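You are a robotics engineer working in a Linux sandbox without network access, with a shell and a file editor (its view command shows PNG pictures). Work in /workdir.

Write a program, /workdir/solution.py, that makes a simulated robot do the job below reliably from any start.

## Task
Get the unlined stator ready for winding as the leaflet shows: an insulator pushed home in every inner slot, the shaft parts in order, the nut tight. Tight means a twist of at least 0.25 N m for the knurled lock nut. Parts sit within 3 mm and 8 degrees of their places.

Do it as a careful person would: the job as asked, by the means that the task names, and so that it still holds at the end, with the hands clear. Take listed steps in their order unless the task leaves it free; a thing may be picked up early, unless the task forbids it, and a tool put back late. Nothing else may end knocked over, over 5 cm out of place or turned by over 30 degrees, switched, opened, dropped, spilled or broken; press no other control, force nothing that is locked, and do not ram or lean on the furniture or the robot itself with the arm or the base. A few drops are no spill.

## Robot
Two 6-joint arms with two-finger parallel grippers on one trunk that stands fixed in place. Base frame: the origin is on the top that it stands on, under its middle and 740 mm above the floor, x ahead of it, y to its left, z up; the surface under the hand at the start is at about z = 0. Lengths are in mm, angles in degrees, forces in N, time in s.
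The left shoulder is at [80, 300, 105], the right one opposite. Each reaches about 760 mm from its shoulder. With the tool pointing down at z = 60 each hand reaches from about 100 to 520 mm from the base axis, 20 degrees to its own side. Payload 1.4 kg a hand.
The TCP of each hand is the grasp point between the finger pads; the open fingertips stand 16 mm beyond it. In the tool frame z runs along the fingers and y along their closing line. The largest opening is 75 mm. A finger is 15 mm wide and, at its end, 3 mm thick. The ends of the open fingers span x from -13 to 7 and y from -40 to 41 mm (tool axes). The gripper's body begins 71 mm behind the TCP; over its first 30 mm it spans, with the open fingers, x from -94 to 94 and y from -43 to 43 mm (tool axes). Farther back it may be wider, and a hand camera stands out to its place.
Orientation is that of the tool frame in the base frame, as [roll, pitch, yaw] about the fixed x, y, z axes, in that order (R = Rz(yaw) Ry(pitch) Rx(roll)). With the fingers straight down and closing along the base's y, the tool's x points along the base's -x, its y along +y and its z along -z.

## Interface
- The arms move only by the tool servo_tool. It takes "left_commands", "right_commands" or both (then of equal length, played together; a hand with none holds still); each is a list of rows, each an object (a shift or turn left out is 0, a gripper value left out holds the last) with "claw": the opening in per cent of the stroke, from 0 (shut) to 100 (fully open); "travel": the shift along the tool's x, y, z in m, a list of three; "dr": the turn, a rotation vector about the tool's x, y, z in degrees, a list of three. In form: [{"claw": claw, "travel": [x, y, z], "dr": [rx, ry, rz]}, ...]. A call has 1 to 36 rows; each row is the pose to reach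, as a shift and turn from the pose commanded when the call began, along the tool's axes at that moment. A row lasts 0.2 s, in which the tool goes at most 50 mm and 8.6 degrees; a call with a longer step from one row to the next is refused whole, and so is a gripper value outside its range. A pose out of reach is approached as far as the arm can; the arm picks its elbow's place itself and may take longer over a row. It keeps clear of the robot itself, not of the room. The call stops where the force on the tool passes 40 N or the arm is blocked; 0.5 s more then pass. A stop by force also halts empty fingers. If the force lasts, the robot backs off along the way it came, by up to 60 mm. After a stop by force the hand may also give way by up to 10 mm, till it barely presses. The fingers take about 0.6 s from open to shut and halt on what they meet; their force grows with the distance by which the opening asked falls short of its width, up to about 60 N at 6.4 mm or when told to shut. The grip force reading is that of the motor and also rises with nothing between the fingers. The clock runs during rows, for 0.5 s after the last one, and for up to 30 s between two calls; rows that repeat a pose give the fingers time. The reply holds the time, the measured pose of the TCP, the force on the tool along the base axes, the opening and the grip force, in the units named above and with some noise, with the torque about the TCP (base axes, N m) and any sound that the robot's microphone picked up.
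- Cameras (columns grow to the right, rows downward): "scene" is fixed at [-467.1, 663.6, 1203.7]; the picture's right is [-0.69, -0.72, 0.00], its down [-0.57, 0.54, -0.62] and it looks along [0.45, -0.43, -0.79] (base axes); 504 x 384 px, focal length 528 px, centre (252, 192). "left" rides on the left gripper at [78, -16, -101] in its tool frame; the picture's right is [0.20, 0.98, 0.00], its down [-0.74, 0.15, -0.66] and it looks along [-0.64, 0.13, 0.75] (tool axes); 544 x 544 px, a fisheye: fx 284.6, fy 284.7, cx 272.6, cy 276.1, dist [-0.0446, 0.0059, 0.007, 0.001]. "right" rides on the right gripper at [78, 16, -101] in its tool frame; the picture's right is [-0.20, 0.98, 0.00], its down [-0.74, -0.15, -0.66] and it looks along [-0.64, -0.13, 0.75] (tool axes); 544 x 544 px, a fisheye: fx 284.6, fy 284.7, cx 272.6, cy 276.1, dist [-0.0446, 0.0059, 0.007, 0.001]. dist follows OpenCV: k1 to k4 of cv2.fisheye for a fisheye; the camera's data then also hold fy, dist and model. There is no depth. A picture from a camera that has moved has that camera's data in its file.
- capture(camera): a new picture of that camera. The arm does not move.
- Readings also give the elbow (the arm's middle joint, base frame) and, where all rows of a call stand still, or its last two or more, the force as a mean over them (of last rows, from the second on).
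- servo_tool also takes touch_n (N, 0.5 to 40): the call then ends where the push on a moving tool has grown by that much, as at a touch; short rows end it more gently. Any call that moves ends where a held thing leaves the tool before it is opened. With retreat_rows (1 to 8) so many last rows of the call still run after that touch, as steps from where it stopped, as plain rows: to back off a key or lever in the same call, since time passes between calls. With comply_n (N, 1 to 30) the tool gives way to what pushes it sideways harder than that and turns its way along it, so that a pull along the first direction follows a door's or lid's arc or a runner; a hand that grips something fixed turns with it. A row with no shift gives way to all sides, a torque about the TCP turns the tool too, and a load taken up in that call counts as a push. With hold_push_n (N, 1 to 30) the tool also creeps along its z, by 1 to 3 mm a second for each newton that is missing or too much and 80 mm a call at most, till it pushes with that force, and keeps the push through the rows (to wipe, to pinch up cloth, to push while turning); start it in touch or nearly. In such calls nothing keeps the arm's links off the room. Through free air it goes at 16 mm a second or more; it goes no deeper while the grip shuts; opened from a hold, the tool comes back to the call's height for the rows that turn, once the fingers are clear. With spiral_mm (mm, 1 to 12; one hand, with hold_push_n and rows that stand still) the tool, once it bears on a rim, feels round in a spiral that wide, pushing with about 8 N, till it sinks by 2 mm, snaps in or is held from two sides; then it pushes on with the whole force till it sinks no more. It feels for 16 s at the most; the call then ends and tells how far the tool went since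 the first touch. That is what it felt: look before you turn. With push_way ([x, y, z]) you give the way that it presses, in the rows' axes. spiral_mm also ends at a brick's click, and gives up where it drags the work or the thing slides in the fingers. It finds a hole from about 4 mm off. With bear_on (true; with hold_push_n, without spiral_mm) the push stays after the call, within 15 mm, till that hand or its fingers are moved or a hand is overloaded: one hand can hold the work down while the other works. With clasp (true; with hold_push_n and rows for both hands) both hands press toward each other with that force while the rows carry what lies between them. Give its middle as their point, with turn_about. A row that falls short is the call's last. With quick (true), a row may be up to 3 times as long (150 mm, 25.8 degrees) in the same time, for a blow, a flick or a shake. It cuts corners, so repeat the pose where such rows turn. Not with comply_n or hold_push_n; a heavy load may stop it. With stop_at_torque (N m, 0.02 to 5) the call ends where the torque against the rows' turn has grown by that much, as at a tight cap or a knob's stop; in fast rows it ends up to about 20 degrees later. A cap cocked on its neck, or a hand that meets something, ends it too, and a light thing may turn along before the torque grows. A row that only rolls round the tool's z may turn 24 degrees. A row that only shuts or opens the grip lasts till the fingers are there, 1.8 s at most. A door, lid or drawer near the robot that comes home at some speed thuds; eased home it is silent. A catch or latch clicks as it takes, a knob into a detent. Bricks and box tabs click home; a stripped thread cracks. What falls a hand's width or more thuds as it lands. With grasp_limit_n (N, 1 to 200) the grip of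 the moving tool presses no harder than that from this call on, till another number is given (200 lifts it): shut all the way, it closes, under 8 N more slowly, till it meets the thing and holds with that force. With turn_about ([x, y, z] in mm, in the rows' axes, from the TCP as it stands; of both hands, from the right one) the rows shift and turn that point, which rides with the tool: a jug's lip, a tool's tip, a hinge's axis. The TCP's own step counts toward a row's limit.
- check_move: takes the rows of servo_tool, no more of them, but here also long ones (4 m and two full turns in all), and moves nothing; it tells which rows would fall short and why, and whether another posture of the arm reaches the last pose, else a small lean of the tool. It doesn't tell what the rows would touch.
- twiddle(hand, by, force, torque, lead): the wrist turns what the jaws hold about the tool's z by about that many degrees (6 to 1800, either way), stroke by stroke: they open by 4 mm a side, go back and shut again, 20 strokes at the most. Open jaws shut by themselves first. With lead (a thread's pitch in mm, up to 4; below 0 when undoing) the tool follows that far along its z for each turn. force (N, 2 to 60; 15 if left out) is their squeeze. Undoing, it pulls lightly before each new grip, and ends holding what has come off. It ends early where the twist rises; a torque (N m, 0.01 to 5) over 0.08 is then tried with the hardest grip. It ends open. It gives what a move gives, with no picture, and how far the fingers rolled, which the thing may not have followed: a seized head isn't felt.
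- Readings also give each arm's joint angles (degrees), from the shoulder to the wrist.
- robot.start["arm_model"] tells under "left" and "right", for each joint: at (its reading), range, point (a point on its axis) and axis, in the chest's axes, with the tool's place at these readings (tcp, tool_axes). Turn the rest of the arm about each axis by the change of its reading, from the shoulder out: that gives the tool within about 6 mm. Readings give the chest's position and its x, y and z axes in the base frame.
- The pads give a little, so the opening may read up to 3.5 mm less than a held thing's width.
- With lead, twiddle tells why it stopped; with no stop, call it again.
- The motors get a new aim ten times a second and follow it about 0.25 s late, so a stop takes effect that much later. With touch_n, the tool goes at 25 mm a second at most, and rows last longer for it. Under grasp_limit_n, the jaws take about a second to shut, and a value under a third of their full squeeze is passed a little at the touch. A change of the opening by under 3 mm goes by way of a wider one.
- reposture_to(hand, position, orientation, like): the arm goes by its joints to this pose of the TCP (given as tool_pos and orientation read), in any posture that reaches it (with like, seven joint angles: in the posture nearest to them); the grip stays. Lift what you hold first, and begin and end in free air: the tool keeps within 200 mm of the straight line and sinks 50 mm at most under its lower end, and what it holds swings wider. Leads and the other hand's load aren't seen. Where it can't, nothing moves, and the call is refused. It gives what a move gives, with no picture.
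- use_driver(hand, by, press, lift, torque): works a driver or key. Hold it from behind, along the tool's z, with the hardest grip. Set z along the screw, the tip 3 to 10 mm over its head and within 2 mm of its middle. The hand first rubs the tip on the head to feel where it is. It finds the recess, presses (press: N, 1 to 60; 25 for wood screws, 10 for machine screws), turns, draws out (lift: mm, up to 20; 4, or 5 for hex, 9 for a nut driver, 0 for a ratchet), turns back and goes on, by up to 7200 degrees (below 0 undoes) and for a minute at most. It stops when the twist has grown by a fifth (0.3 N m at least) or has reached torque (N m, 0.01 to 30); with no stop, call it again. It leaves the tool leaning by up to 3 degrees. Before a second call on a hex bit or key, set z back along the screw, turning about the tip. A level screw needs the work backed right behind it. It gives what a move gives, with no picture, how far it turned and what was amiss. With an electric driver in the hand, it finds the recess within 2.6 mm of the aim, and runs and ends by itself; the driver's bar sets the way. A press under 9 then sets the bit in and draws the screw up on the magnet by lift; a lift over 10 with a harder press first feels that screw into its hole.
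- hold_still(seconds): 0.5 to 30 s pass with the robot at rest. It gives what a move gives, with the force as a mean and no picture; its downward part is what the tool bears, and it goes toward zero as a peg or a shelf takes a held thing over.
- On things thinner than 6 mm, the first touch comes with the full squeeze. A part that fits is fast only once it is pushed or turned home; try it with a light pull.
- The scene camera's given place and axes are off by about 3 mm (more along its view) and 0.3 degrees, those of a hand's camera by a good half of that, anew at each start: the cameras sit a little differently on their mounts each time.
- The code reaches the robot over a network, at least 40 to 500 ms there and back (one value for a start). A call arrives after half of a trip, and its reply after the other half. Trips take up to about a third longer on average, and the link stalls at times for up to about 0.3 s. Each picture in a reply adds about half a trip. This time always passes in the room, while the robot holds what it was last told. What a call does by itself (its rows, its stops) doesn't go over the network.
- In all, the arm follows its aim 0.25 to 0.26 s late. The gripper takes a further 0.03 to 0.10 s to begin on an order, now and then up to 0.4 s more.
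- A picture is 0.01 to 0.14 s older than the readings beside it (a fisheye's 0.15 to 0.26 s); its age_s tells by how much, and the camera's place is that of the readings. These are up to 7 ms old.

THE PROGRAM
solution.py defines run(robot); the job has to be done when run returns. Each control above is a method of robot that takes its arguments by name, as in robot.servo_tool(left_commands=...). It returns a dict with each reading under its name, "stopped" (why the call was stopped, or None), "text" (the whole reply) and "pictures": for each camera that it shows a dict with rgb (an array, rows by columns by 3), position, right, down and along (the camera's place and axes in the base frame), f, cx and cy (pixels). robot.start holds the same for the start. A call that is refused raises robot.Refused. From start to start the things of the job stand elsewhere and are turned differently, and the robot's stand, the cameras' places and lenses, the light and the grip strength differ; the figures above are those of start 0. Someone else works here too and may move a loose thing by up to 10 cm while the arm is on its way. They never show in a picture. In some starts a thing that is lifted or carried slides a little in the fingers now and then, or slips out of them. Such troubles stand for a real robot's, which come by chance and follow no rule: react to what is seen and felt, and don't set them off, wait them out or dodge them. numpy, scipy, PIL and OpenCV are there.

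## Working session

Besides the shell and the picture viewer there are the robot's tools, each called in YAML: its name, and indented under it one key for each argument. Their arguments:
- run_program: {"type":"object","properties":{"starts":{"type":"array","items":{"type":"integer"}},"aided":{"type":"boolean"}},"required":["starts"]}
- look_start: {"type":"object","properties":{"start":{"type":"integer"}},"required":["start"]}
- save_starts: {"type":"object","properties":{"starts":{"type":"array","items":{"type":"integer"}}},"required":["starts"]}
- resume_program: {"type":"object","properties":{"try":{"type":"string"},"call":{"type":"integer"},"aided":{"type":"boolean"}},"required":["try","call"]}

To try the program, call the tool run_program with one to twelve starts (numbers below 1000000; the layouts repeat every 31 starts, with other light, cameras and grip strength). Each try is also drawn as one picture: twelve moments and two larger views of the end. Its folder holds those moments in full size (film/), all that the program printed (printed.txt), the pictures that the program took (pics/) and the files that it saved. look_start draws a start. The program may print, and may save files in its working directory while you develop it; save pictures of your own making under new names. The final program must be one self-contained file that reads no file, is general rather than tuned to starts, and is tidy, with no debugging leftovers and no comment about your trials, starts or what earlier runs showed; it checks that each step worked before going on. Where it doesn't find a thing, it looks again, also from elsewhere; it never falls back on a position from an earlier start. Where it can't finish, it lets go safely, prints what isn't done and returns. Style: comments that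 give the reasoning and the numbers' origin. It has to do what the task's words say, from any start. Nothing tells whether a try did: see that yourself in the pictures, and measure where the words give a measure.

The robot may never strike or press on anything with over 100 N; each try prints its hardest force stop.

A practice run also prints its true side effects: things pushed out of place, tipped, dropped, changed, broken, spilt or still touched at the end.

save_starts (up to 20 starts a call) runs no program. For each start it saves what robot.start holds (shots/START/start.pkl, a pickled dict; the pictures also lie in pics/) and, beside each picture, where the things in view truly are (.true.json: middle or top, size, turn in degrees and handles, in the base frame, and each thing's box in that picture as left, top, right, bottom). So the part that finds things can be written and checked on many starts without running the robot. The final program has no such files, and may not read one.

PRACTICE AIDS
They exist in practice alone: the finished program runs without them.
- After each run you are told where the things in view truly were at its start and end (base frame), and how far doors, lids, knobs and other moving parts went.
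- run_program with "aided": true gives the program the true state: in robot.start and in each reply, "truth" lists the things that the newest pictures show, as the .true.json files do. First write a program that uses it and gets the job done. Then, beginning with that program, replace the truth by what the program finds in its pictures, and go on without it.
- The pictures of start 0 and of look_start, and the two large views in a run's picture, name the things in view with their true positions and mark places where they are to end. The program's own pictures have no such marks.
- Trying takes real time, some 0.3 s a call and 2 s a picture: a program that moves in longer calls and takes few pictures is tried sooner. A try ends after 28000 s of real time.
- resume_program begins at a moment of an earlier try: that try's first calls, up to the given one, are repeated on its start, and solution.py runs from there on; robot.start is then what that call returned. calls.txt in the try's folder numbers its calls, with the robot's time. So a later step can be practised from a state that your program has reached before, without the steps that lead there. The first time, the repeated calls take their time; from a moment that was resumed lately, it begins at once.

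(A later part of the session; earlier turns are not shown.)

```bash
cd /workdir && ls && wc -l src/* && cat mk.sh && cat tmp/sv2.py
```

```text
dev
mk.sh
pics
runs
shots
solution.py
src
src_bak1
src_bak2
src_bak3
src_bak4
src_bak5
start0
tmp
   162 src/a_geometry.py
   123 src/b_shapes.py
   172 src/c_vision.py
   205 src/d_parts.py
   232 src/e_arm.py
    65 src/f_calibrate.py
   438 src/g_scene.py
   471 src/h_plan.py
   652 src/i_job.py
  2520 total
#!/bin/sh
# usage: mk.sh [dev files...]   (no arguments: the clean final build)
cd /workdir
if [ $# -eq 0 ]; then cat src/*.py | grep -v '#DBG$' > solution.py; else cat src/*.py "$@" > solution.py; fi
python3 -c "import ast;ast.parse(open('solution.py').read())" && wc -l solution.py
exec(open('tmp/sv.py').read().split("if __name__")[0])
def build(run):
    arms,views,truth=survey_views(run)
    f=run+'/cal3.pkl'
    if not os.path.exists(f):
        st=learn(arms,None,views[:26]); st=learn(arms,st,views)
        pickle.dump(([a.model.errors for a in arms],st.p,st.R,[sum(v.sighting is not None and v.arm is a for v in views) for a in arms]),open(f,'wb'))
    E,p,R,c=pickle.load(open(f,'rb'))
    for a,e in zip(arms,E): a.model=ArmModel(a.side,e)
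    for v in views: v.pose=v.stance.camera(v.arm.model)
    arms=[a for a,n in zip(arms,c) if n>=4]; views=[v for v in views if v.arm in arms]
    sc=Scene(Pose(p,R)); sc.map_bench(views); sc.search(views)
    return arms,sc,views,truth
def save_state(path,arms,sc):
    P=lambda p:(p.p,p.R)
    pickle.dump(dict(arms={a.name:(a.model.errors,) for a in arms},stator=P(sc.stator),things=[(_ALL.index(t.shape),P(t.pose),t.floor,0) for t in sc.things],lined=set(),stack=[],clear=np.packbits(sc.clear),behind=np.packbits(sc.behind),racks=[P(r) for r in sc.racks],boards=sc.boards),open(path,'wb'))
if __name__=='__main__':
  for run in sorted(glob.glob('runs/'+sys.argv[1]))[int(sys.argv[2])::2]:
    t0=time.time(); arms,sc,views,truth=build(run); truth=[t for t in truth if kind(t)]
    save_state('tmp/st_%s.pkl'%run.split('start')[1],arms,sc)
    out=[]
    for th in sc.things:
        c=[t for t in truth if kind(t) is th.shape]; t=min(c,key=lambda t:norm(t['centre']-th.middle),default=None)
        d=None if t is None else (th.middle-t['centre'])
        if d is not None and (norm(d[:2])>3.5 or abs(d[2])>1.6): out.append((th.shape.name[:5],th.middle.round().tolist(),round(float(th.match),2),None if d is None else d.round().tolist()))
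    print(run[-11:],len(arms),'%.0fs'%(time.time()-t0),'missing',[(s.name,sc.missing(s)) for s in _ALL if sc.missing(s)],'minmatch %.2f'%min(t.match for t in sc.things),out,flush=True)
```

```bash
cd /workdir && cat src/g_scene.py
```

```text
# ------------------------------------------------------------------- scene

RACK_LENGTH, RACK_WIDTH, RACK_TOP, PEG_TOP = 248.0, 42.0, 12.0, 31.0
PEGS = block(np.arange(-3, 4) * 34.0, (0,), (RACK_TOP,))
LIKELY, SURE = 0.47, 0.65              # matches of an outline: chance gives up to 0.45, a true part mostly 0.7
MAP_STEP = 4.0
MAP = np.stack(np.meshgrid(np.arange(-20, 640, MAP_STEP), np.arange(-640, 880, MAP_STEP), [0.0], indexing="ij"), -1)[:, :, 0]
STATOR_BODY = Solids([np.r_[polar(r, np.arange(0, 360, 22.5)) + low * UP, polar(r, np.arange(0, 360, 22.5)) + high * UP]
                      for r, low, high in ((CORE_RADIUS + 2, CORE_BOTTOM, CORE_TOP), (SHAFT_RADIUS, CORE_TOP, SHAFT_TOP))])


def cell(points):
    """The indices of the map's cells under these points."""
    index = np.clip(np.round((points - MAP[0, 0])[..., :2] / MAP_STEP), 0, np.array(MAP.shape[:2]) - 1).astype(int)
    return index[..., 0], index[..., 1]


def patches(mask, least):
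    """The connected pieces of a mask on the map, without all that is under least cells wide."""
    mask = cv2.morphologyEx(mask.astype(np.uint8), cv2.MORPH_CLOSE, np.ones((3, 3)))
    count, labels = cv2.connectedComponents(cv2.morphologyEx(mask, cv2.MORPH_OPEN, np.ones((least | 1,) * 2)))
    return [labels == k for k in range(1, count)]


def paint(image, pixels, value):
    """Fill the convex hull of these pixels."""
    cv2.fillConvexPoly(image, cv2.convexHull(np.round(pixels[:, :2]).astype(np.int32)), value)


def column(radius, low, high, step=5.0):
    """Points on the wall and the top of an upright cylinder."""
    def rim(r):
        return polar(r, np.linspace(0, 360, int(6.3 * r / step) + 2)[1:])

    return np.concatenate([rim(radius) + z * UP for z in np.linspace(low, high, int((high - low) / step) + 2)]
                          + [rim(r) + high * UP for r in np.arange(radius - step, 0, -step)])


@functools.cache
def skin(shape):
    """Points on a part's surface, in its own frame."""
    if shape is INSULATOR:
        return np.concatenate([teardrop(7.4 if z >= BODY_LENGTH else 6.0)[::2] + z * UP for z in (0, 7, 14, 22, 27, 32)])
    return column(shape.radius, 0, shape.height)


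def arm_foot(side):
    """Points on an arm's foot, with the bar across it that the robot keeps a hand away from (by check_move)."""
    bar = [(x + inset * (x > 0), y * (118 - 1.3 * inset), z) for inset, z in ((0, 14), (0, 28), (12, 43), (24, 58))
           for x, y in [(14, y) for y in np.linspace(-1, 1, 21)] + list(itertools.product((-26, -12, 0), (1, -1)))]
    return np.r_[column(42, 0, 60, 9), bar] + shoulder(side) * [1, 1, 0]


# The camera mast between the arms, and their feet.
ROBOT_POINTS = np.concatenate([column(52, 0, 70, 9), column(36, 70, 110, 9), column(24, 110, 330, 9), arm_foot(1), arm_foot(-1)])
STATOR_POINTS = np.concatenate([column(CORE_RADIUS, CORE_BOTTOM, CORE_TOP, 6), EYELETS + 2 * UP,
                                column(SHAFT_RADIUS, CORE_TOP, SHAFT_TOP, 4), column(50, 0, 16, 8)])
FOOT_CORNERS = column(72, 0, 16, 8)    # the stator's square foot may be turned any way
RACK_POINTS = block(np.linspace(-RACK_LENGTH, RACK_LENGTH, 50) / 2, np.linspace(-RACK_WIDTH, RACK_WIDTH, 9) / 2, (RACK_TOP,))
PEG_POINTS = (PEGS[:, None] + block((-3, 0, 3), (-6, 0, 6), (10, PEG_TOP - RACK_TOP))).reshape(-1, 3)


class Tumble:
    """Finds an insulator that has fallen on the stator, in views that are locked on that."""

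    # The ways in which it can rest on the level, and all others about 25 degrees apart.
    TURNS = [rot_z(yaw) @ rest for rest in INSULATOR.rests for yaw in range(0, 360, 15)] \
        + list(Rotation.random(700, random_state=0).as_matrix())
    INNARDS = np.concatenate([np.r_[teardrop(5.0)[::4], [[-5, 0, 0]]] + z * UP for z in (3, 12, 20, 29)]) - INSULATOR.middle

    def __init__(self, scene, views, lined):
        stator, slots = scene.stator, [scene.slot(k) for k in range(SLOTS)]
        self.views, self.centre, self.relief = views, stator.p, np.zeros((241, 241), np.float32)
        for points, top in [(stator.out(circle(CORE_RADIUS)), CORE_TOP), (stator.out(circle(SHAFT_RADIUS)), SHAFT_TOP)] \
                + [(slot.out(teardrop(6.5)), CORE_TOP + (10.5 if k in lined else -8)) for k, slot in enumerate(slots)]:
            paint(self.relief, points - self.centre + 120, top)
        # How white the stator would show without it, on a scale from its dark face to a cuff's rim.
        cuffs = [slots[k].moved(10.5 * UP) for k in lined]
        coats = [(stator.out(circle(CORE_RADIUS - 2) + CORE_TOP * UP), 0.4)] \
            + [(stator.out(eyelet + circle(radius)), value) for radius, value in ((7.2, 1.0), (3.6, 0.6)) for eyelet in EYELETS] \
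            + [(cuff.out(CUFF.corners - 32 * UP), 0.75) for cuff in cuffs] \
            + [(cuff.out(teardrop(radius)), value) for radius, value in ((8.2, 1.0), (4.0, 0.7)) for cuff in cuffs]
        self.undue = []
        for view in views:
            white = cv2.GaussianBlur(view.whiteness(), (0, 0), 0.7)
            dark, bright = np.percentile(view.patch(white, stator.p + CORE_TOP * UP, 52, 1.0), (25, 98))
            due = np.full_like(white, 0.8)
            for points, value in coats:
                paint(due, view.pixels(points), value)
            self.undue.append(np.clip(np.minimum((white - dark) / (bright - dark), 1) - due, -0.3, 0.3))
            paint(self.undue[-1], view.pixels(stator.out(column(SHAFT_RADIUS + 1.5, CORE_TOP, SHAFT_TOP))), 0)

    def height(self, points):
        index = np.round(points - self.centre + 120).astype(int)
        return self.relief[index[..., 1], index[..., 0]]

    def surplus(self, points):
        """How much too white these points show in each view."""
        return np.array([view.sample(image, points) for view, image in zip(self.views, self.undue)])

    def peaks(self):
        """The places that are too white in most views, as a flank or a rim at one level would be; strongest first."""
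        voxels = np.array([self.centre + grid(CORE_RADIUS, 1.5) + z * UP for z in np.arange(88, 123, 1.5)])
        agreed = np.clip(np.percentile(self.surplus(voxels), 25, axis=0), 0, None) * (self.height(voxels) > 0)
        promise = uniform_filter(agreed, (1, 13, 13)).max(0)
        while promise.max() > 0.015:
            peak = voxels[5][np.unravel_index(promise.argmax(), promise.shape)]
            log('peak', peak, promise.max())  #DBG
            promise[np.linalg.norm(voxels[5] - peak, axis=-1) < 18] = 0
            yield peak

    def fit(self, edges, R, near, step):
        """The score, the middle and the axes of the best pose with these axes, let down on the relief near this point."""
        middles, hull = (near + grid(4 * step, step)).reshape(-1, 3), (skin(INSULATOR) - INSULATOR.middle) @ R.T
        middles[:, 2] = np.maximum(CORE_TOP, (self.height(middles[:, None] + hull) - hull[:, 2]).max(1))
        # The relief is rough, so it may lie a little deeper; and a fall mostly ends low.
        middles = np.r_[middles, middles - step * UP]
        scores = self.surplus(middles[:, None] + self.INNARDS @ R.T).mean((0, 2)) - 0.004 * (middles[:, 2] - 84)
        pose = Pose(near - R @ INSULATOR.middle, R)
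        for view, edge in zip(self.views, edges):
            points, normals = outline(view, INSULATOR, pose)
            slides = view.pixels(middles) - view.pixels(near)
            scores += edge.score(view.pixels(pose.out(points))[None] + slides[:, None], normals) / len(edges)
        return scores.max(), middles[scores.argmax()], R

    def find(self):
        """How well the views bear out the best pose, and that pose."""
        best = 0.0, self.centre, np.eye(3)
        for peak in itertools.islice(self.peaks(), 3):
            edges = [Edges(view, INSULATOR, peak, 1.0, 30) for view in self.views]
            for found in sorted((self.fit(edges, R, peak, 2.2) for R in self.TURNS), key=lambda f: -f[0])[:5]:
                for swing in (14, 9, 5):
                    found = max((self.fit(edges, from_rotvec(swing * turn) @ found[2], found[1], swing / 8)
                                 for turn in block(*[(0, -1, 1)] * 3)), key=lambda f: f[0])
                best = max(best, found, key=lambda f: f[0])
            if best[0] > SURE:
                break
        return best[0], Pose(best[1] - best[2] @ INSULATOR.middle, best[2])


class Thing:
    """A loose part, as it was last seen."""

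    def __init__(self, shape, pose, floor):
        self.shape, self.pose, self.floor = shape, pose, floor
        self.failures = 0
        self.doubted = False               # whether a close look has missed it where others saw it
        self.chain = []                    # where it is planned to be put down on its way

    @property
    def middle(self):
        return self.pose.out(self.shape.middle)

    @property
    def upright(self):
        return self.pose.R[2, 2] > 0.9

    @property
    def astray(self):
        """Whether it has fallen on the stator."""
        return self.floor >= CORE_TOP

    def carries(self, shape):
        """Whether a part of this kind may stand on it."""
        return shape is INSULATOR and self.shape.radius > 20 and self.upright


class Scene:
    """What is known of the bench and the things on it."""

    def __init__(self, stator):
        self.stator, self.things = stator, []
        self.lined = set()                 # the slots that have their insulator
        self.proud = set()                 # those of them in which it isn't home yet
        self.stack = []                    # the parts that are on the shaft
        self.clear = self.behind = np.zeros(MAP.shape[:2], bool)       # bare bench; behind a board's front
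        self.racks, self.boards = [], np.zeros((0, 3))
        self.mirages = []                  # places that looked like a part, and held none

    def slot(self, k):
        """The pose of an insulator whose foot is just at the mouth of slot k."""
        return self.stator * Pose([0, 0, 0], rot_z((k + 0.5) * SLOT_STEP)) * Pose([SLOT_CIRCLE, 0, CORE_TOP])

    def seat(self, shape):
        """The pose of a shaft part in its place."""
        return self.stator.moved((CORE_TOP + sum(s.height for s in SHAFT_PARTS[:SHAFT_PARTS.index(shape)])) * UP)

    def fixtures(self):
        """Points on all that stays where it is."""
        return np.concatenate([ROBOT_POINTS, self.boards, self.stator.out(STATOR_POINTS)]
                              + [rack.out(RACK_POINTS) for rack in self.racks]
                              + [self.seat(shape).out(skin(shape)) for shape in self.stack])

    def obstacles(self, without=None):
        """Points on all that a hand has to keep clear of, but for this thing, what it lies on, and what can't be where it is."""
        pegs = np.concatenate([rack.out(PEG_POINTS) for rack in self.racks] + [np.zeros((0, 3))])
        fixtures, foot = self.fixtures(), self.stator.out(FOOT_CORNERS)
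        if without is not None:
            def beyond(points, reach):
                return np.linalg.norm((points - without.middle)[:, :2], axis=1) > reach

            pegs, foot = pegs[beyond(pegs, 15)], foot[beyond(foot, without.shape.radius + 20)]
            if without.astray:
                fixtures = fixtures[beyond(fixtures, 35) | (fixtures[:, 2] > CORE_TOP + 3)]
        cuff = np.r_[teardrop(7.4), block(range(-12, 4, 3), (0,), (0,))] + (INSULATOR.height - BODY_LENGTH) * UP
        return np.concatenate([fixtures, pegs, foot] + [self.slot(k).out(cuff) for k in self.lined]
                              + [t.pose.out(skin(t.shape)) for t in self.things if t is not without])

    def free_spots(self, without):
        """Bare places on the bench, well apart, where a part can be put down in between."""
        bare = self.clear.copy()
        for thing in [without] + self.things:
            near = np.linalg.norm(MAP[..., :2] - thing.middle[:2], axis=-1) < thing.shape.radius + 16
            bare[near] = thing is without and thing.floor == 0
        bare[cell(self.obstacles(without))] = False
        # Farther to the sides lie thin leads, which the map doesn't show.
        bare &= abs(MAP[..., 1] - self.stator.p[1]) < 440
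        room = MAP_STEP * cv2.distanceTransform(np.pad(bare, 1).astype(np.uint8), cv2.DIST_L2, 5)[1:-1, 1:-1]
        left, right = (np.linalg.norm((MAP - shoulder(side))[..., :2], axis=-1) for side in (1, -1))
        # An arm has most freedom about 290 mm from its shoulder, and a short carry is better.
        # The mast and the arms' feet leave a hand little room.
        worth = np.minimum(room, 90) - 0.04 * np.linalg.norm(MAP - self.stator.p, axis=-1) \
            - np.maximum(0, 165 - np.minimum(np.linalg.norm(MAP, axis=-1), np.minimum(left, right)))
        spots = []
        for reach, count in ((np.maximum(left, right), 3), (left, 4), (right, 4)):
            score = np.where((room > without.shape.radius + 18) & (abs(reach - 290) < 160), worth - 0.25 * abs(reach - 290), -np.inf)
            for _ in range(count):
                for spot in spots:
                    score[np.linalg.norm(MAP - spot, axis=-1) < 60] = -np.inf
                if np.isfinite(score.max()):
                    spots.append(MAP[np.unravel_index(score.argmax(), score.shape)])
        return spots

    def shun(self, point):
        """Put nothing down near this point from now on."""
        self.clear = self.clear & (np.linalg.norm((MAP - point)[..., :2], axis=-1) > 20)

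    def in_sight(self, view, points):
        """Which points a view shows, steeply enough to be of use, with neither hand nor stator in between."""
        points = np.asarray(points, float)
        ray = view.pose.p - points
        hidden = STATOR_BODY.hide(self.stator.into(view.pose.p), self.stator.into(points.reshape(-1, 3)), 1.0)
        return view.shows(points, 4.0) & (np.linalg.norm(ray, axis=-1) < 1.9 * ray[..., 2]) & ~hidden.reshape(ray.shape[:-1])

    def overhead(self, view, level):
        """The view's log colours on the map's cells at that level, and which cells it shows."""
        cells = MAP + level * UP
        coarse = self.in_sight(view, cells[1::3, 1::3]).astype(np.float32)
        shown = cv2.resize(coarse, cells.shape[1::-1], interpolation=cv2.INTER_LINEAR) > 0.8
        return np.log(view.sample(cv2.GaussianBlur(view.rgb, (0, 0), 1.2), cells) + np.float32(12)), shown

    def map_bench(self, views):
        """Tell bare bench, racks and standing boards apart by the median colour of all views."""
        x, y = MAP[..., 0], MAP[..., 1] - self.stator.p[1]
        mostly_bench = (abs(x - 250) < 160) & (abs(y) < 420) & (np.hypot(x - self.stator.p[0], y) > 110)
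        layers = []
        for view in views:
            colour, shown = self.overhead(view, 8.0)
            if (shown & mostly_bench).sum() > 500:
                layers.append(np.where(shown[..., None], colour - np.median(colour[shown & mostly_bench], 0), np.inf))
        layers = np.sort(layers, 0)
        count = np.isfinite(layers[..., :1]).sum(0)
        seen = count[..., 0] > 0
        red, green, blue = np.moveaxis(np.where(count > 0, np.take_along_axis(layers, count[None] // 2 % len(layers), 0)[0], 0), -1, 0)
        greenness, warmth = cv2.blur(green - (red + blue) / 2, (2, 2)), red - blue
        self.clear = seen & (abs(greenness) < 0.045) & (abs(warmth) < 0.2) & (abs(green) < 0.45)

        # Insulators may hide a piece of a rack, so its full length is slid along what shows of it.
        self.racks, wood = [], np.clip(warmth, 0, 0.2) * (abs(greenness + 0.1) < 0.085)
        along = block(np.arange(-RACK_LENGTH / 2, RACK_LENGTH / 2 + 1, 2), (-14, 0, 14), (0,))
        for patch in sorted(patches((wood > 0.15) & (green > -0.4), 6), key=lambda patch: -patch.sum()):
            middle, sides, turn = cv2.minAreaRect(MAP[patch][:, :2].astype(np.float32))
            if max(sides) > 80 and min(sides) < 70 and abs(middle[1] - self.stator.p[1]) < 560:
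                piece = Pose([*middle, 0], rot_z(turn + 90 * (sides[1] > sides[0])))
                rack = max((piece * Pose([shift, 0, 0]) for shift in range(-90, 91, 2)),
                           key=lambda rack: wood[cell(rack.out(along))].sum())
                if wood[cell(rack.out(along))].mean() > 0.13 and all(norm(rack.p - r.p) > 100 for r in self.racks):
                    self.racks.append(rack)

        # The leaflet leans back by 25 degrees from its front edge and is 200 mm tall; take it as steeper.
        standing = sum(patches(seen & (greenness < -0.04) & (x > 350), 14), np.zeros(x.shape, np.uint8))
        self.behind = np.cumsum(standing, 0) > 0
        wider = cv2.dilate(standing, np.ones((1, 7)))
        fronts = [MAP[wider[:, j].argmax(), j] for j in np.nonzero(wider.any(0))[0][::2]]
        self.boards = (np.reshape(fronts, (-1, 1, 3)) + np.outer(np.arange(0, 216, 8.0), [0.4, 0, 1])).reshape(-1, 3)

    # ---- finding the loose parts

    def missing(self, shape):
        placed = len(self.lined) if shape is INSULATOR else int(shape in self.stack)
        return (SLOTS if shape is INSULATOR else 1) - placed - sum(t.shape is shape for t in self.things)

    def floors_near(self, shape, point, slack):
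        """The levels on which a part may rest whose middle is within slack of this point."""
        # For each rack and broad ring: how far outside its edge the point is, how far that may be off, and its top.
        tops = [(max(abs(rack.into(point)[:2]) - [RACK_LENGTH / 2, RACK_WIDTH / 2]), slack + 6, RACK_TOP) for rack in self.racks] \
            + [(norm((t.middle - point)[:2]) - t.shape.radius, slack, t.floor + t.shape.height)
               for t in self.things if t.carries(shape)]
        on_bench = all(outside > -doubt for outside, doubt, _ in tops)
        return {top for outside, doubt, top in tops + [(-1, 0, 0.0)] * on_bench if outside < doubt}

    def taken(self, shape, point):
        """Whether a part can't be here, as something known is."""
        for thing in self.things:
            reach = 14.0 if thing.shape is INSULATOR else thing.shape.radius + 4
            if norm((thing.middle - point)[:2]) < reach and not thing.carries(shape):
                return True
        return norm((point - self.stator.p)[:2]) < 72 or any(kind is shape and norm((place - point)[:2]) < 12 for kind, place in self.mirages)

    def spots(self, shape, layers):
        """Points where, in most of the views, something stands out as this part would; strongest first."""
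        size, found = (7.0 if shape is INSULATOR else 0.6 * shape.radius) / MAP_STEP, []
        for level, pictures in layers.items():
            total, count = 0.0, 0.0
            for colour, shown in pictures:
                weight = shown.astype(np.float32)
                tint = colour @ np.float32(shape.tint) * weight
                near, wide = (cv2.GaussianBlur(tint, (0, 0), s) / (cv2.GaussianBlur(weight, (0, 0), s) + 1e-3)
                              for s in (0.8 * size, 2.5 * size))
                total, count = total + np.clip((near - wide) / shape.contrast, -0.3, 0.8) * weight, count + weight
            lift = total / (count + 0.3)
            peaks = (lift > 0.12) & (lift >= cv2.dilate(lift, np.ones((int(size) * 2 + 3,) * 2)))
            found += zip(lift[peaks], MAP[peaks] + level * UP)
        spots = []
        for _, point in sorted(found, key=lambda f: -f[0]):
            reach = [norm((point - shoulder(side))[:2]) for side in (1, -1)]
            if not self.behind[cell(point)] and 50 < min(reach) < 600 and norm(point[:2]) > 55 and abs(point[1] - self.stator.p[1]) < 620 \
                    and all(norm((point - other)[:2]) > 12 for other in spots):
                spots.append(point)
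        return spots

    def best_views(self, views, point, count):
        """The views that show the surroundings of this point largest and most steeply."""
        around = point + block((-12, 12), (-12, 12), (0,))
        views = [view for view in views if self.in_sight(view, around).all()]
        return sorted(views, key=lambda view: norm(view.pose.p - point) ** 2 / (view.pose.p - point)[2])[:count]

    def weigh(self, shape, pose, floor, views):
        """How well the best of these views bear out a part in this pose, and the part as they have it."""
        fits = sorted((best_match(view, shape, [pose], 2.5) for view in views), key=lambda f: -f[0])[:4]
        return np.mean([f[0] for f in fits]), Thing(shape, Pose(np.mean([f[1].p for f in fits], 0), fits[0][1].R), floor)

    def identify(self, shape, point, views):
        """The part that best explains what the views show near this point, and how well."""
        views, found = self.best_views(views, point, 6), [(0.0, None)]
        for floor, view in itertools.product(self.floors_near(shape, point, 12), views[:2]):
            match, pose = best_match(view, shape, rest_poses(view, shape, view.pixels(point), floor, shape.rests), 14)
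            if match > 0.35 and floor in self.floors_near(shape, pose.out(shape.middle), 3):
                found.append(self.weigh(shape, pose, floor, views))
        return max(found, key=lambda f: f[0])

    def on_pegs(self, views):
        """In a row on a rack the insulators run together in a picture, so each peg is tried by itself."""
        found = []
        for rack in self.racks:
            for peg in rack.out(PEGS):
                near = self.best_views(views, peg + 16 * UP, 6)
                poses = [INSULATOR.resting(rack.R @ rot_z(turn), peg, RACK_TOP) for turn in (90, -90)]
                if near and not self.taken(INSULATOR, peg):
                    found += [self.weigh(INSULATOR, best_match(view, INSULATOR, [pose], 6)[1], RACK_TOP, near)
                              for view in near[:2] for pose in poses]
        return found

    def search(self, views):
        """Look in these views for the parts that are not accounted for."""
        layers = {level: [self.overhead(view, level) for view in views] for level in (10.0, 26.0)}
        # An insulator may stand on a coloured ring and look like the nut, and the nut like the collar.
        for shapes in (COLOURED, (INSULATOR, NUT, COLLAR)):
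            found = []
            for shape in filter(self.missing, shapes):
                tries = 3 * self.missing(shape) + 8
                found += self.on_pegs(views) if shape is INSULATOR else []
                self.admit(found, SURE)
                for point in self.spots(shape, layers):
                    if tries and self.missing(shape) > 0 and not self.taken(shape, point):
                        tries -= 1
                        found.append(self.identify(shape, point, views))
                        self.admit(found[-1:], SURE)
            self.admit(found, LIKELY)

    def confirm(self, thing, view):
        """Refine a thing's pose from a close view. Gives whether it is still there."""
        shape = thing.shape
        turns = [0] if shape is not INSULATOR and thing.upright else [0, -15, 15, -30, 30, 180, 165, 195]
        match, pose = best_match(view, shape, [shape.resting(rot_z(turn) @ thing.pose.R, thing.middle, thing.floor)
                                               for turn in turns], 6)
        log('match', match)  #DBG
        if match > LIKELY:
            thing.pose = pose
        return match > LIKELY

    def count_cuffs(self, views, in_hand):
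        """Learn which slots are lined. If an insulator is unaccounted for, see whether it lies on the stator."""
        cuffs = [rise_over(views, CUFF, self.slot(k).moved(-BODY_LENGTH * UP), np.arange(-1, 16, 0.5)) for k in range(SLOTS)]
        log('cuffs', np.array(cuffs).T * [[10], [1]])  #DBG
        # A cuff mostly matches by over 0.5, and an empty slot by under 0.35, or under 0.23 low down.
        # Seen from one side only, a height may be out by 3 mm.
        lined = {k for k, (match, rise) in enumerate(cuffs) if match > (0.24 if k in self.lined and rise < 3.2 else 0.38)}
        proud = {k for k in lined if cuffs[k][1] > 3.2}
        self.things = [thing for thing in self.things if not thing.astray]
        if not in_hand and (self.missing(INSULATOR) > 0 or self.lined - lined):
            match, pose = Tumble(self, views, self.lined | (lined - proud)).find()
            log('stray?', match, pose.out(INSULATOR.middle), pose.R[2, 2])  #DBG
            # A fallen one matches by 0.5 to 1, and a stator without one by under 0.3.
            if match > 0.4:
                # It may hide a cuff or pass for one, so the count has to wait until it is gone.
                self.things.append(Thing(INSULATOR, pose, CORE_TOP))
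                lined, proud = self.lined, set()
        self.lined, self.proud = lined, proud

    def take_stock(self, views, in_hand):
        """Learn from views that are locked on the stator what is in its slots and on its shaft."""
        if not self.stack:
            self.count_cuffs(views, in_hand)
        for shape in SHAFT_PARTS[len(self.stack):][:len(self.lined) == SLOTS]:
            # The nut may be anywhere on its 9.5 mm of thread.
            highest = 11.0 if shape is NUT else 2.0
            match, rise = rise_over(views, shape, self.seat(shape), np.arange(-3, highest + 1.1, 0.5))
            log('on the shaft?', shape.name, match, rise)  #DBG
            if self.missing(shape) and match > LIKELY and -2 < rise < highest:
                self.stack.append(shape)

    def update(self, views):
        """Forget the things that these views show to be gone, and look for all that is missing."""
        for thing in [thing for thing in self.things if not thing.astray]:
            near = self.best_views(views, thing.middle, 4)
            if len(near) >= 2 and self.weigh(thing.shape, thing.pose, thing.floor, near)[0] < 0.3:
                self.things.remove(thing)
        if views:
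            self.search(views)

    def admit(self, found, least):
        for match, thing in sorted(found, key=lambda f: -f[0]):
            if match > least and self.missing(thing.shape) > 0 and not self.taken(thing.shape, thing.middle):
                thing.match = match  #DBG
                self.things.append(thing)
```

```bash
cd /workdir && cat src/i_job.py | head -340
```

```text
# --------------------------------------------------------------------- job

# Postures from which a hand's camera sees all of its half of the bench, with the hand over 200 mm up.
SURVEY = np.array([(0, 0, 85, 80, 90, 0), (40, 0, 85, 80, 90, 0), (62, 0, 85, 84, 85, 85), (25, 10, 75, 84, 85, 85),
                   (-15, 10, 75, 84, 85, 85), (-55, 10, 75, 84, 85, 85), (-85, -12, 96, 84, 90, -85),
                   (-45, -12, 96, 84, 90, -85), (-5, -12, 96, 84, 90, -85), (35, -12, 96, 84, 90, -85),
                   (70, -12, 96, 84, 90, -85), (15, -25, 108, 86, 90, 0), (-50, -10, 92, 84, 90, 0)], float)
# Yaw, roll and least pitch of the hand for looking at one place from several sides.
VANTAGES = [(-80, -10, 20), (-60, 12, 15), (0, 0, 40), (0, 0, 18), (60, -12, 15), (80, 10, 20)]
NUT_TURNS = 8.0                        # the nut has 9 mm to go on a pitch of 1.5 mm; the rest is to spare
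TIGHT = 0.42                           # N m: the task's 0.25 and what the friction in the reading may vary
PATIENCE = 30                          # steps without progress; a part that is regrasped thrice takes eight


def vantages(arm, point, lowest, kinds=VANTAGES):
    """Postures that have this point in the middle of the picture, with the tool no lower than that."""
    postures, bearing = [], heading(point - shoulder(arm.side))
    for yaw, roll, least in kinds:
        for pitch, distance in itertools.product(range(least, 61, 6), range(125, 300, 20)):
            R = rot_z(bearing) @ rot_y(-pitch) @ rot_x(roll) @ rot_z(yaw) @ DOWN
            tool = Pose(point - R @ [25, 0, distance], R)
            if tool.p[2] > lowest and distance < 129 + 4 * (pitch - least) and arm.room(arm.solve(tool)) > 3:
                postures.append(arm.solve(tool))
                break
    return postures


class Job:
    def __init__(self, robot):
        self.arms = [Arm(robot, "left"), Arm(robot, "right")]
        self.scene = self.planner = None
        self.arm = self.arms[0]            # the one at work; the other is parked
        self.held = None                   # the step whose part is in the hand
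        self.inspected = self.slots_checked = self.tight = False
        self.disturbed = False             # whether a hand has been among the cuffs for a fallen insulator
        self.pushes = collections.Counter()        # how often each slot's insulator has been pushed
        self.idle = 0                      # steps since the job last got on

    # ---- getting about

    def go(self, goal, rest=2):
        """Take the working arm, with what it holds, clear of everything to these joint angles."""
        arm, cloud, load = self.arm, self.scene.obstacles(), self.held and self.held.load
        way = None if goal is None else route(arm, arm.angles, goal, cloud, load)
        if way is None and goal is not None:
            legs = route(arm, arm.angles, PARK, cloud, load), route(arm, PARK, goal, cloud, load)
            way = None if None in legs else legs[0] + legs[1]
        if way is None:
            raise NoWay(f"the {arm.name} hand has no clear way")
        arm.travel(way, rest)

    def change_to(self, arm):
        if arm is not self.arm:
            self.go(PARK, 0)
            self.arm = arm

    # ---- looking

    @staticmethod
    def sweep(arm, postures):
        """Views from those of these high postures that the arm can get to. It ends parked."""
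        views = []
        for angles in postures:
            with contextlib.suppress(NoWay):
                arm.travel([angles], 2)
                views.append(arm.look())
        arm.travel([PARK])
        return views

    def survey(self):
        """Find the stator, learn the arms' errors from how it shows, and find all the parts."""
        # Straight up at first, then pitched outward, as the wrist can't stay upright any higher.
        for arm in self.arms:
            up = [raised(arm, arm.tool, height) for height in (25, 55, 85)]
            arm.travel(up + [PARK] * (arm is not self.arm))
        views = [view for arm in self.arms for view in self.sweep(arm, SURVEY)]
        stator = learn(self.arms, None, views)
        if stator is None:
            raise Mishap("the stator is nowhere to be seen")
        for arm in self.arms:
            if norm((stator.p - shoulder(arm.side))[:2]) < 680:
                views += self.sweep(arm, vantages(arm, stator.p + CORE_TOP * UP, 200))
                stator = learn(self.arms, stator, views)
        self.scene = Scene(stator)
        # An arm that has hardly seen the stator is still degrees out, and is left parked.
        sightings = collections.Counter(view.arm for view in views if view.sighting is not None)
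        log('sightings', [sightings[arm] for arm in self.arms], 'stator', self.scene.stator.p)  #DBG
        self.arms = [arm for arm in self.arms if sightings[arm] >= 4]
        if not self.arms:
            raise Mishap("the stator shows in too few pictures")
        self.arm, self.planner = self.arms[0], Planner(self.scene, self.arms)
        views = [view for view in views if view.arm in self.arms]
        self.scene.map_bench(views)
        self.scene.search(views)

    def tour(self, point, lowest, count=3):
        """Views of a point from several sides."""
        views = []
        for kinds in (VANTAGES[1::2], VANTAGES[::2]):
            for angles in vantages(self.arm, point, lowest, kinds):
                if len(views) < count:
                    with contextlib.suppress(NoWay):
                        self.go(angles)
                        views.append(self.arm.look())
        return views

    def seek(self, thing, point):
        """Look round this point of the bench for a thing that isn't where it should be."""
        scene, self.arm.claw = self.scene, 75.0
        views, known = self.tour(point * [1, 1, 0], 105), thing in scene.things
        if known:
            if len(scene.best_views(views, thing.middle, 2)) < 2:
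                # Its place is hidden from here, so nothing speaks against what was seen before.
                thing.doubted = True
                return
            scene.things.remove(thing)
        others = list(scene.things)
        scene.update(views)
        found = min((new for new in scene.things if new.shape is thing.shape and new not in others),
                    key=lambda new: norm(new.middle - point), default=None)
        thing.doubted = found is not None and norm(found.middle - thing.middle) < 8
        if known and not thing.doubted:
            scene.shun(thing.middle)
            scene.mirages += [(thing.shape, thing.middle)] * (found is None)
        if found is not None:
            log('found', found.shape.name, found.middle, found.pose.R[2, 2], found.floor, found.match)  #DBG
            # It keeps its record, so that what has failed with it isn't tried again and again.
            thing.pose, thing.floor = found.pose, found.floor
            scene.things[scene.things.index(found)] = thing

    def look_everywhere(self):
        views, self.idle = [], self.idle + PATIENCE // 4
        for arm in sorted(self.arms, key=lambda arm: arm is not self.arm):
            self.change_to(arm)
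            arm.claw = 75.0
            self.go(PARK, 0)
            views += self.sweep(arm, SURVEY)
        self.scene.update(views)

    def inspect(self):
        """See from several sides where the stator stands now, and what is in it and on it."""
        scene, yaw, places = self.scene, heading(self.scene.stator.R[:, 0]), []
        if self.held is None:
            self.change_to(min(self.arms, key=lambda arm: norm(shoulder(arm.side) - scene.stator.p) - 120 * (arm is self.arm)))
            self.arm.claw = 75.0
        unaccounted = self.held is None and scene.missing(INSULATOR) + self.disturbed > 0
        views = self.tour(scene.stator.p + CORE_TOP * UP, 200, 6 if unaccounted else 3)
        for view in views:
            reckoned = view.pose
            found = scene.stator if lock_on_stator(view, scene.stator) else search_stator(view)
            if found is not None:
                found = reckoned * view.pose.inv() * found
                places.append([*found.out(CORE_TOP * UP)[:2], yaw + wrap(heading(found.R[:, 0]) - yaw, SLOT_STEP)])
            view.pose = reckoned
        if not places:
            raise Mishap("the stator is nowhere to be seen")
        shift, turn = stator_frame(np.mean(places, 0)).apart(scene.stator)
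        log('inspect', len(views), np.array(places) - [*scene.stator.p[:2], yaw])  #DBG
        if shift > 2.0 or turn > 1.5:
            scene.stator = stator_frame(np.mean(places, 0))
        views = [view for view in views if lock_on_stator(view, scene.stator)]
        for view in views: spy(view, NUT, scene.seat(GUARD), 'inspect')  #DBG
        if len(views) >= 2:
            scene.take_stock(views, self.held is not None)
        self.inspected, self.disturbed = True, False
        return views

    def sight_stator(self, view):
        """Lock a view on the stator. Gives the map from the scene to the arm's own reckoning there.

        If the hand hides too much of it, the reckoning alone is good to a millimetre after an inspection.
        """
        reckoned = view.pose
        if lock_on_stator(view, self.scene.stator):
            log('lock', len(view.eyelets[0]), (reckoned * view.pose.inv()).out(self.scene.stator.p + CORE_TOP * UP) - self.scene.stator.p - CORE_TOP * UP)  #DBG
        elif not self.inspected:
            self.inspect()
            raise Mishap("the stator didn't show where it was, and has been looked at again")
        return reckoned * view.pose.inv()

    def hover(self, tool):
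        """Come down beside the shaft, having seen from above it that the stator is still there. Gives the view."""
        self.go(raised(self.arm, tool, 45), 1)
        self.sight_stator(self.arm.look())
        self.go(raised(self.arm, tool))
        return self.arm.look()

    def sight_load(self, view):
        """See how the part sits in the jaws."""
        step, shape = self.held, self.held.thing.shape
        tool = view.pose * view.arm.model.seat.inv()
        spy(view, shape, tool * step.tool.inv(), 'prior')  #DBG
        part = fit_in_jaws(view, shape, tool * step.tool.inv(), tool, tool.out(PINCH))
        spy(view, shape, part, 'hand')  #DBG
        if shape is PLATE:
            turn, clarity = notch_turn(view, part)
            log('notches', turn, clarity)  #DBG
            part = turned(part, turn * (clarity > 0.3))
        step.tool = part.inv() * tool

    def check_load(self, view):
        """Make sure that the part is still held so that it can be fitted."""
        if self.holds_well():
            self.sight_load(view)
        if not self.holds_well() or self.held.slid:
            raise Mishap(f"the {self.held.thing.shape.name} has moved in the jaws")

    # ---- taking and putting down

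    def holds_well(self, width=None):
        """Whether the jaws span the part as planned. The pads give, so they read up to 3.5 mm less."""
        return -4.5 < self.arm.opening - (width or self.held.grasp.width) < 2.0

    def pick(self, step):
        """Take the step's part, unless a close look shows that it has to be planned anew."""
        arm, thing, grasp, shape = step.arm, step.thing, step.grasp, step.thing.shape
        self.change_to(arm)
        cloud, gap = self.scene.obstacles(thing), 0.5 - self.planner.daring
        _, tool, near, far = self.planner.on_bench(step.hold, shape, thing.pose, thing.floor, cloud, 3.0, gap + 2)
        arm.claw = grasp.opening
        self.go(overlook(arm, tool.moved(far), grasp.opening, cloud))
        before, view = thing.pose, arm.look()
        if thing.astray:
            # Among the cuffs, one view tells less than the inspection has.
            thing.pose, self.disturbed = self.sight_stator(view) * thing.pose, True
        seen = thing.astray or self.scene.confirm(thing, view)
        spy(view, shape, thing.pose, 'pick')  #DBG
        log('close look', seen, pose_miss(thing.pose, before))  #DBG
        if not seen and not thing.doubted:
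            self.seek(thing, thing.middle)
            return
        tool = thing.pose * before.inv() * tool
        shift, turn = thing.pose.apart(before)
        if shift > 10 or turn > 20 or self.planner.ease(arm, [tool, tool.moved(near)], grasp.opening, cloud, 0.5, gap) is None:
            return
        if arm.tool.apart(tool)[1] > 8:
            self.go(raised(arm, tool.moved(far)), 0)
        arm.settle(tool, 0.7 * near, 1.4)
        makeshift = isinstance(grasp, Makeshift)
        if makeshift:
            # Closing slowly lets the part turn square to the jaws, where a fast grip may squeeze it out.
            arm.grip(0, grasp_limit_n=4)
        arm.grip(0, grasp_limit_n=25 if shape is INSULATOR else 40)
        log('width', arm.opening, grasp.width)  #DBG
        if not (arm.opening > 8 if makeshift else self.holds_well(grasp.width)):
            if arm.opening < 3 and not seen:
                self.scene.mirages.append((shape, thing.middle))
                self.scene.things.remove(thing)
            arm.grip(grasp.opening)
            arm.shift(near)
            if not thing.astray:
                self.seek(thing, thing.middle)
            raise Mishap(f"the jaws didn't close on the {shape.name}")
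        self.scene.things.remove(thing)
        self.planner.failed[thing, step.hold] -= 1
        # The part is held as far off as the hand stood, except across the jaws, which centre it.
        off = tool.inv() * arm.tool
        self.held, step.tool = step, grasp.tool * Pose(off.p * [1, 0, 1], off.R)
        if shape is PLATE and thing.upright:
            step.tool = Pose([0, 0, 0], rot_z(-notch_turn(view, tool * grasp.tool.inv())[0])) * step.tool
        arm.burden, self.inspected, thing.doubted = WEIGHTS[shape], False, False
        arm.shift(near, 5)

    def let_go(self, opening):
        self.held, self.arm.burden = None, 0.0
        self.arm.grip(opening)

    def shelve(self):
        """Give up on what the held part was to do: it goes back on the bench."""
        step = self.held
        self.planner.failed[step.hold, step.target] += step.tries
        if isinstance(step.target, Pose):
            self.scene.shun(step.target.out(step.thing.shape.middle))
            step.thing.chain = []
        plan = (self.planner.rescue if isinstance(step.grasp, Makeshift) else self.planner.relay)(step.thing, step.hold)
        step.target, step.tries = step.thing.pose if plan is None else plan.target, 0

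    def put_down(self):
        """Set the part on the bench, level, for another grasp."""
        arm, step, shape = self.arm, self.held, self.held.thing.shape
        makeshift, cloud = isinstance(step.grasp, Makeshift), self.scene.obstacles(step.thing)
        floor = 0 if makeshift else round(step.target.out(shape.corners)[:, 2].min())
        way = self.planner.on_bench(step.hold, shape, step.target, floor, cloud, 0.5, -3.0)
        if way is None:
            raise Mishap(f"there is no room to put the {shape.name} down")
        part = way.tool * step.grasp.tool.inv()
        self.go(raised(arm, way.tool.moved(way.far)))
        if self.holds_well() and not makeshift:
            self.sight_load(arm.look())
        tool = part * step.tool
        if self.planner.ease(arm, [tool, tool.moved(way.near)], step.grasp.opening, cloud, 0.5, -3.0) is None:
            tool = way.tool
        arm.settle(tool.moved(way.near / 3), 0.4 * way.near, 2.0)
        arm.press([tool.moved(h * UP) for h in (5, 2, 0, 0, 0)], [-f * UP for f in (0, 0, 0, 1, 2)], step.tool.into([0, 0, 0]))
        shift = (arm.tool.p - tool.p) * [1, 1, 0]
        log('put down', pose_miss(arm.tool, tool))  #DBG
        arm.press([tool], [0 * UP], PINCH)
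        self.let_go(max(step.grasp.opening, arm.opening + 14))
        step.thing.pose, step.thing.floor = part.moved(shift), floor
        self.scene.things.append(step.thing)
        arm.shift(way.near)
        if makeshift:
            self.seek(step.thing, step.thing.middle)

    # ---- fitting

    def bear(self, parts, forces, rest=1):
        """Lead the held part through these poses with these forces on its foot. Gives where it gets to."""
        step = self.held
        self.arm.press([part * step.tool for part in parts], forces, step.tool.into([-4, 0, 0]), rest)
        return self.arm.tool * step.tool.inv()

    def feel_in(self, mouth):
        """Dip the tilted part's toe in, slide it along till it is caught, and bring the part upright.

        This finds a hole that is 2 mm off, with forces of 2 N at the most. Gives where the part gets to.
        """
        shape = self.held.thing.shape
        ahead, dip = (-mouth.R[:, 0], 3.0) if shape is INSULATOR else (mouth.R[:, 0], 2.5)
        self.arm.settle(tilted(shape, mouth, TILT, SLIDE, -2) * self.held.tool, 10 * UP, 1.1)
        ways = [(TILT, SLIDE, depth) for depth in (0, dip - 1.5, dip)] + [(TILT, slide, dip) for slide in (4, 2, 0.5, 0.5)] \
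            + [(tilt, 0.3, dip) for tilt in (8, 5, 2, 0, 0)]
        forces = [0 * UP, 0 * UP, -UP] + [push * ahead - UP for push in (0.3, 0.6, 1, 1.5)] + [ahead - 2 * UP] * 5
        part = self.bear([tilted(shape, mouth, *way) for way in ways], forces)
        log('upright', pose_miss(mouth.inv() * part, Pose([0, 0, 0])))  #DBG
        return part

    def lead_down(self, slot, part):
        """Lead an insulator whose toe is caught down into its slot. Gives how deep it gets."""
        toe = Pose([-TEARDROP_LENGTH, 0, 0])
        for swing in (0, 8, 12):
            # Beyond a millimetre of slack, the slot tells better than the picture how the part sits in the jaws.
            off = (part.p - slot.p) * [1, 1, 0]
            mouth = slot.moved(off * max(0.0, 1 - 1 / (norm(off) + 1e-6)))
            if swing:
                # A turn about the narrow end brings the wide end over the slot.
                wiggle = [(turned(mouth * toe, yaw) * toe.inv()).moved(-5.5 * UP) for yaw in swing * np.sin(np.linspace(0, 2 * math.pi, 13))]
                wiggle = [pose for pose in wiggle if self.arm.room(self.arm.solve(pose * self.held.tool)) > 0]
                part = self.bear(wiggle, [-2 * UP] * len(wiggle)) if wiggle else part
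                log('wiggled', slot.p[2] - part.p[2])  #DBG
```

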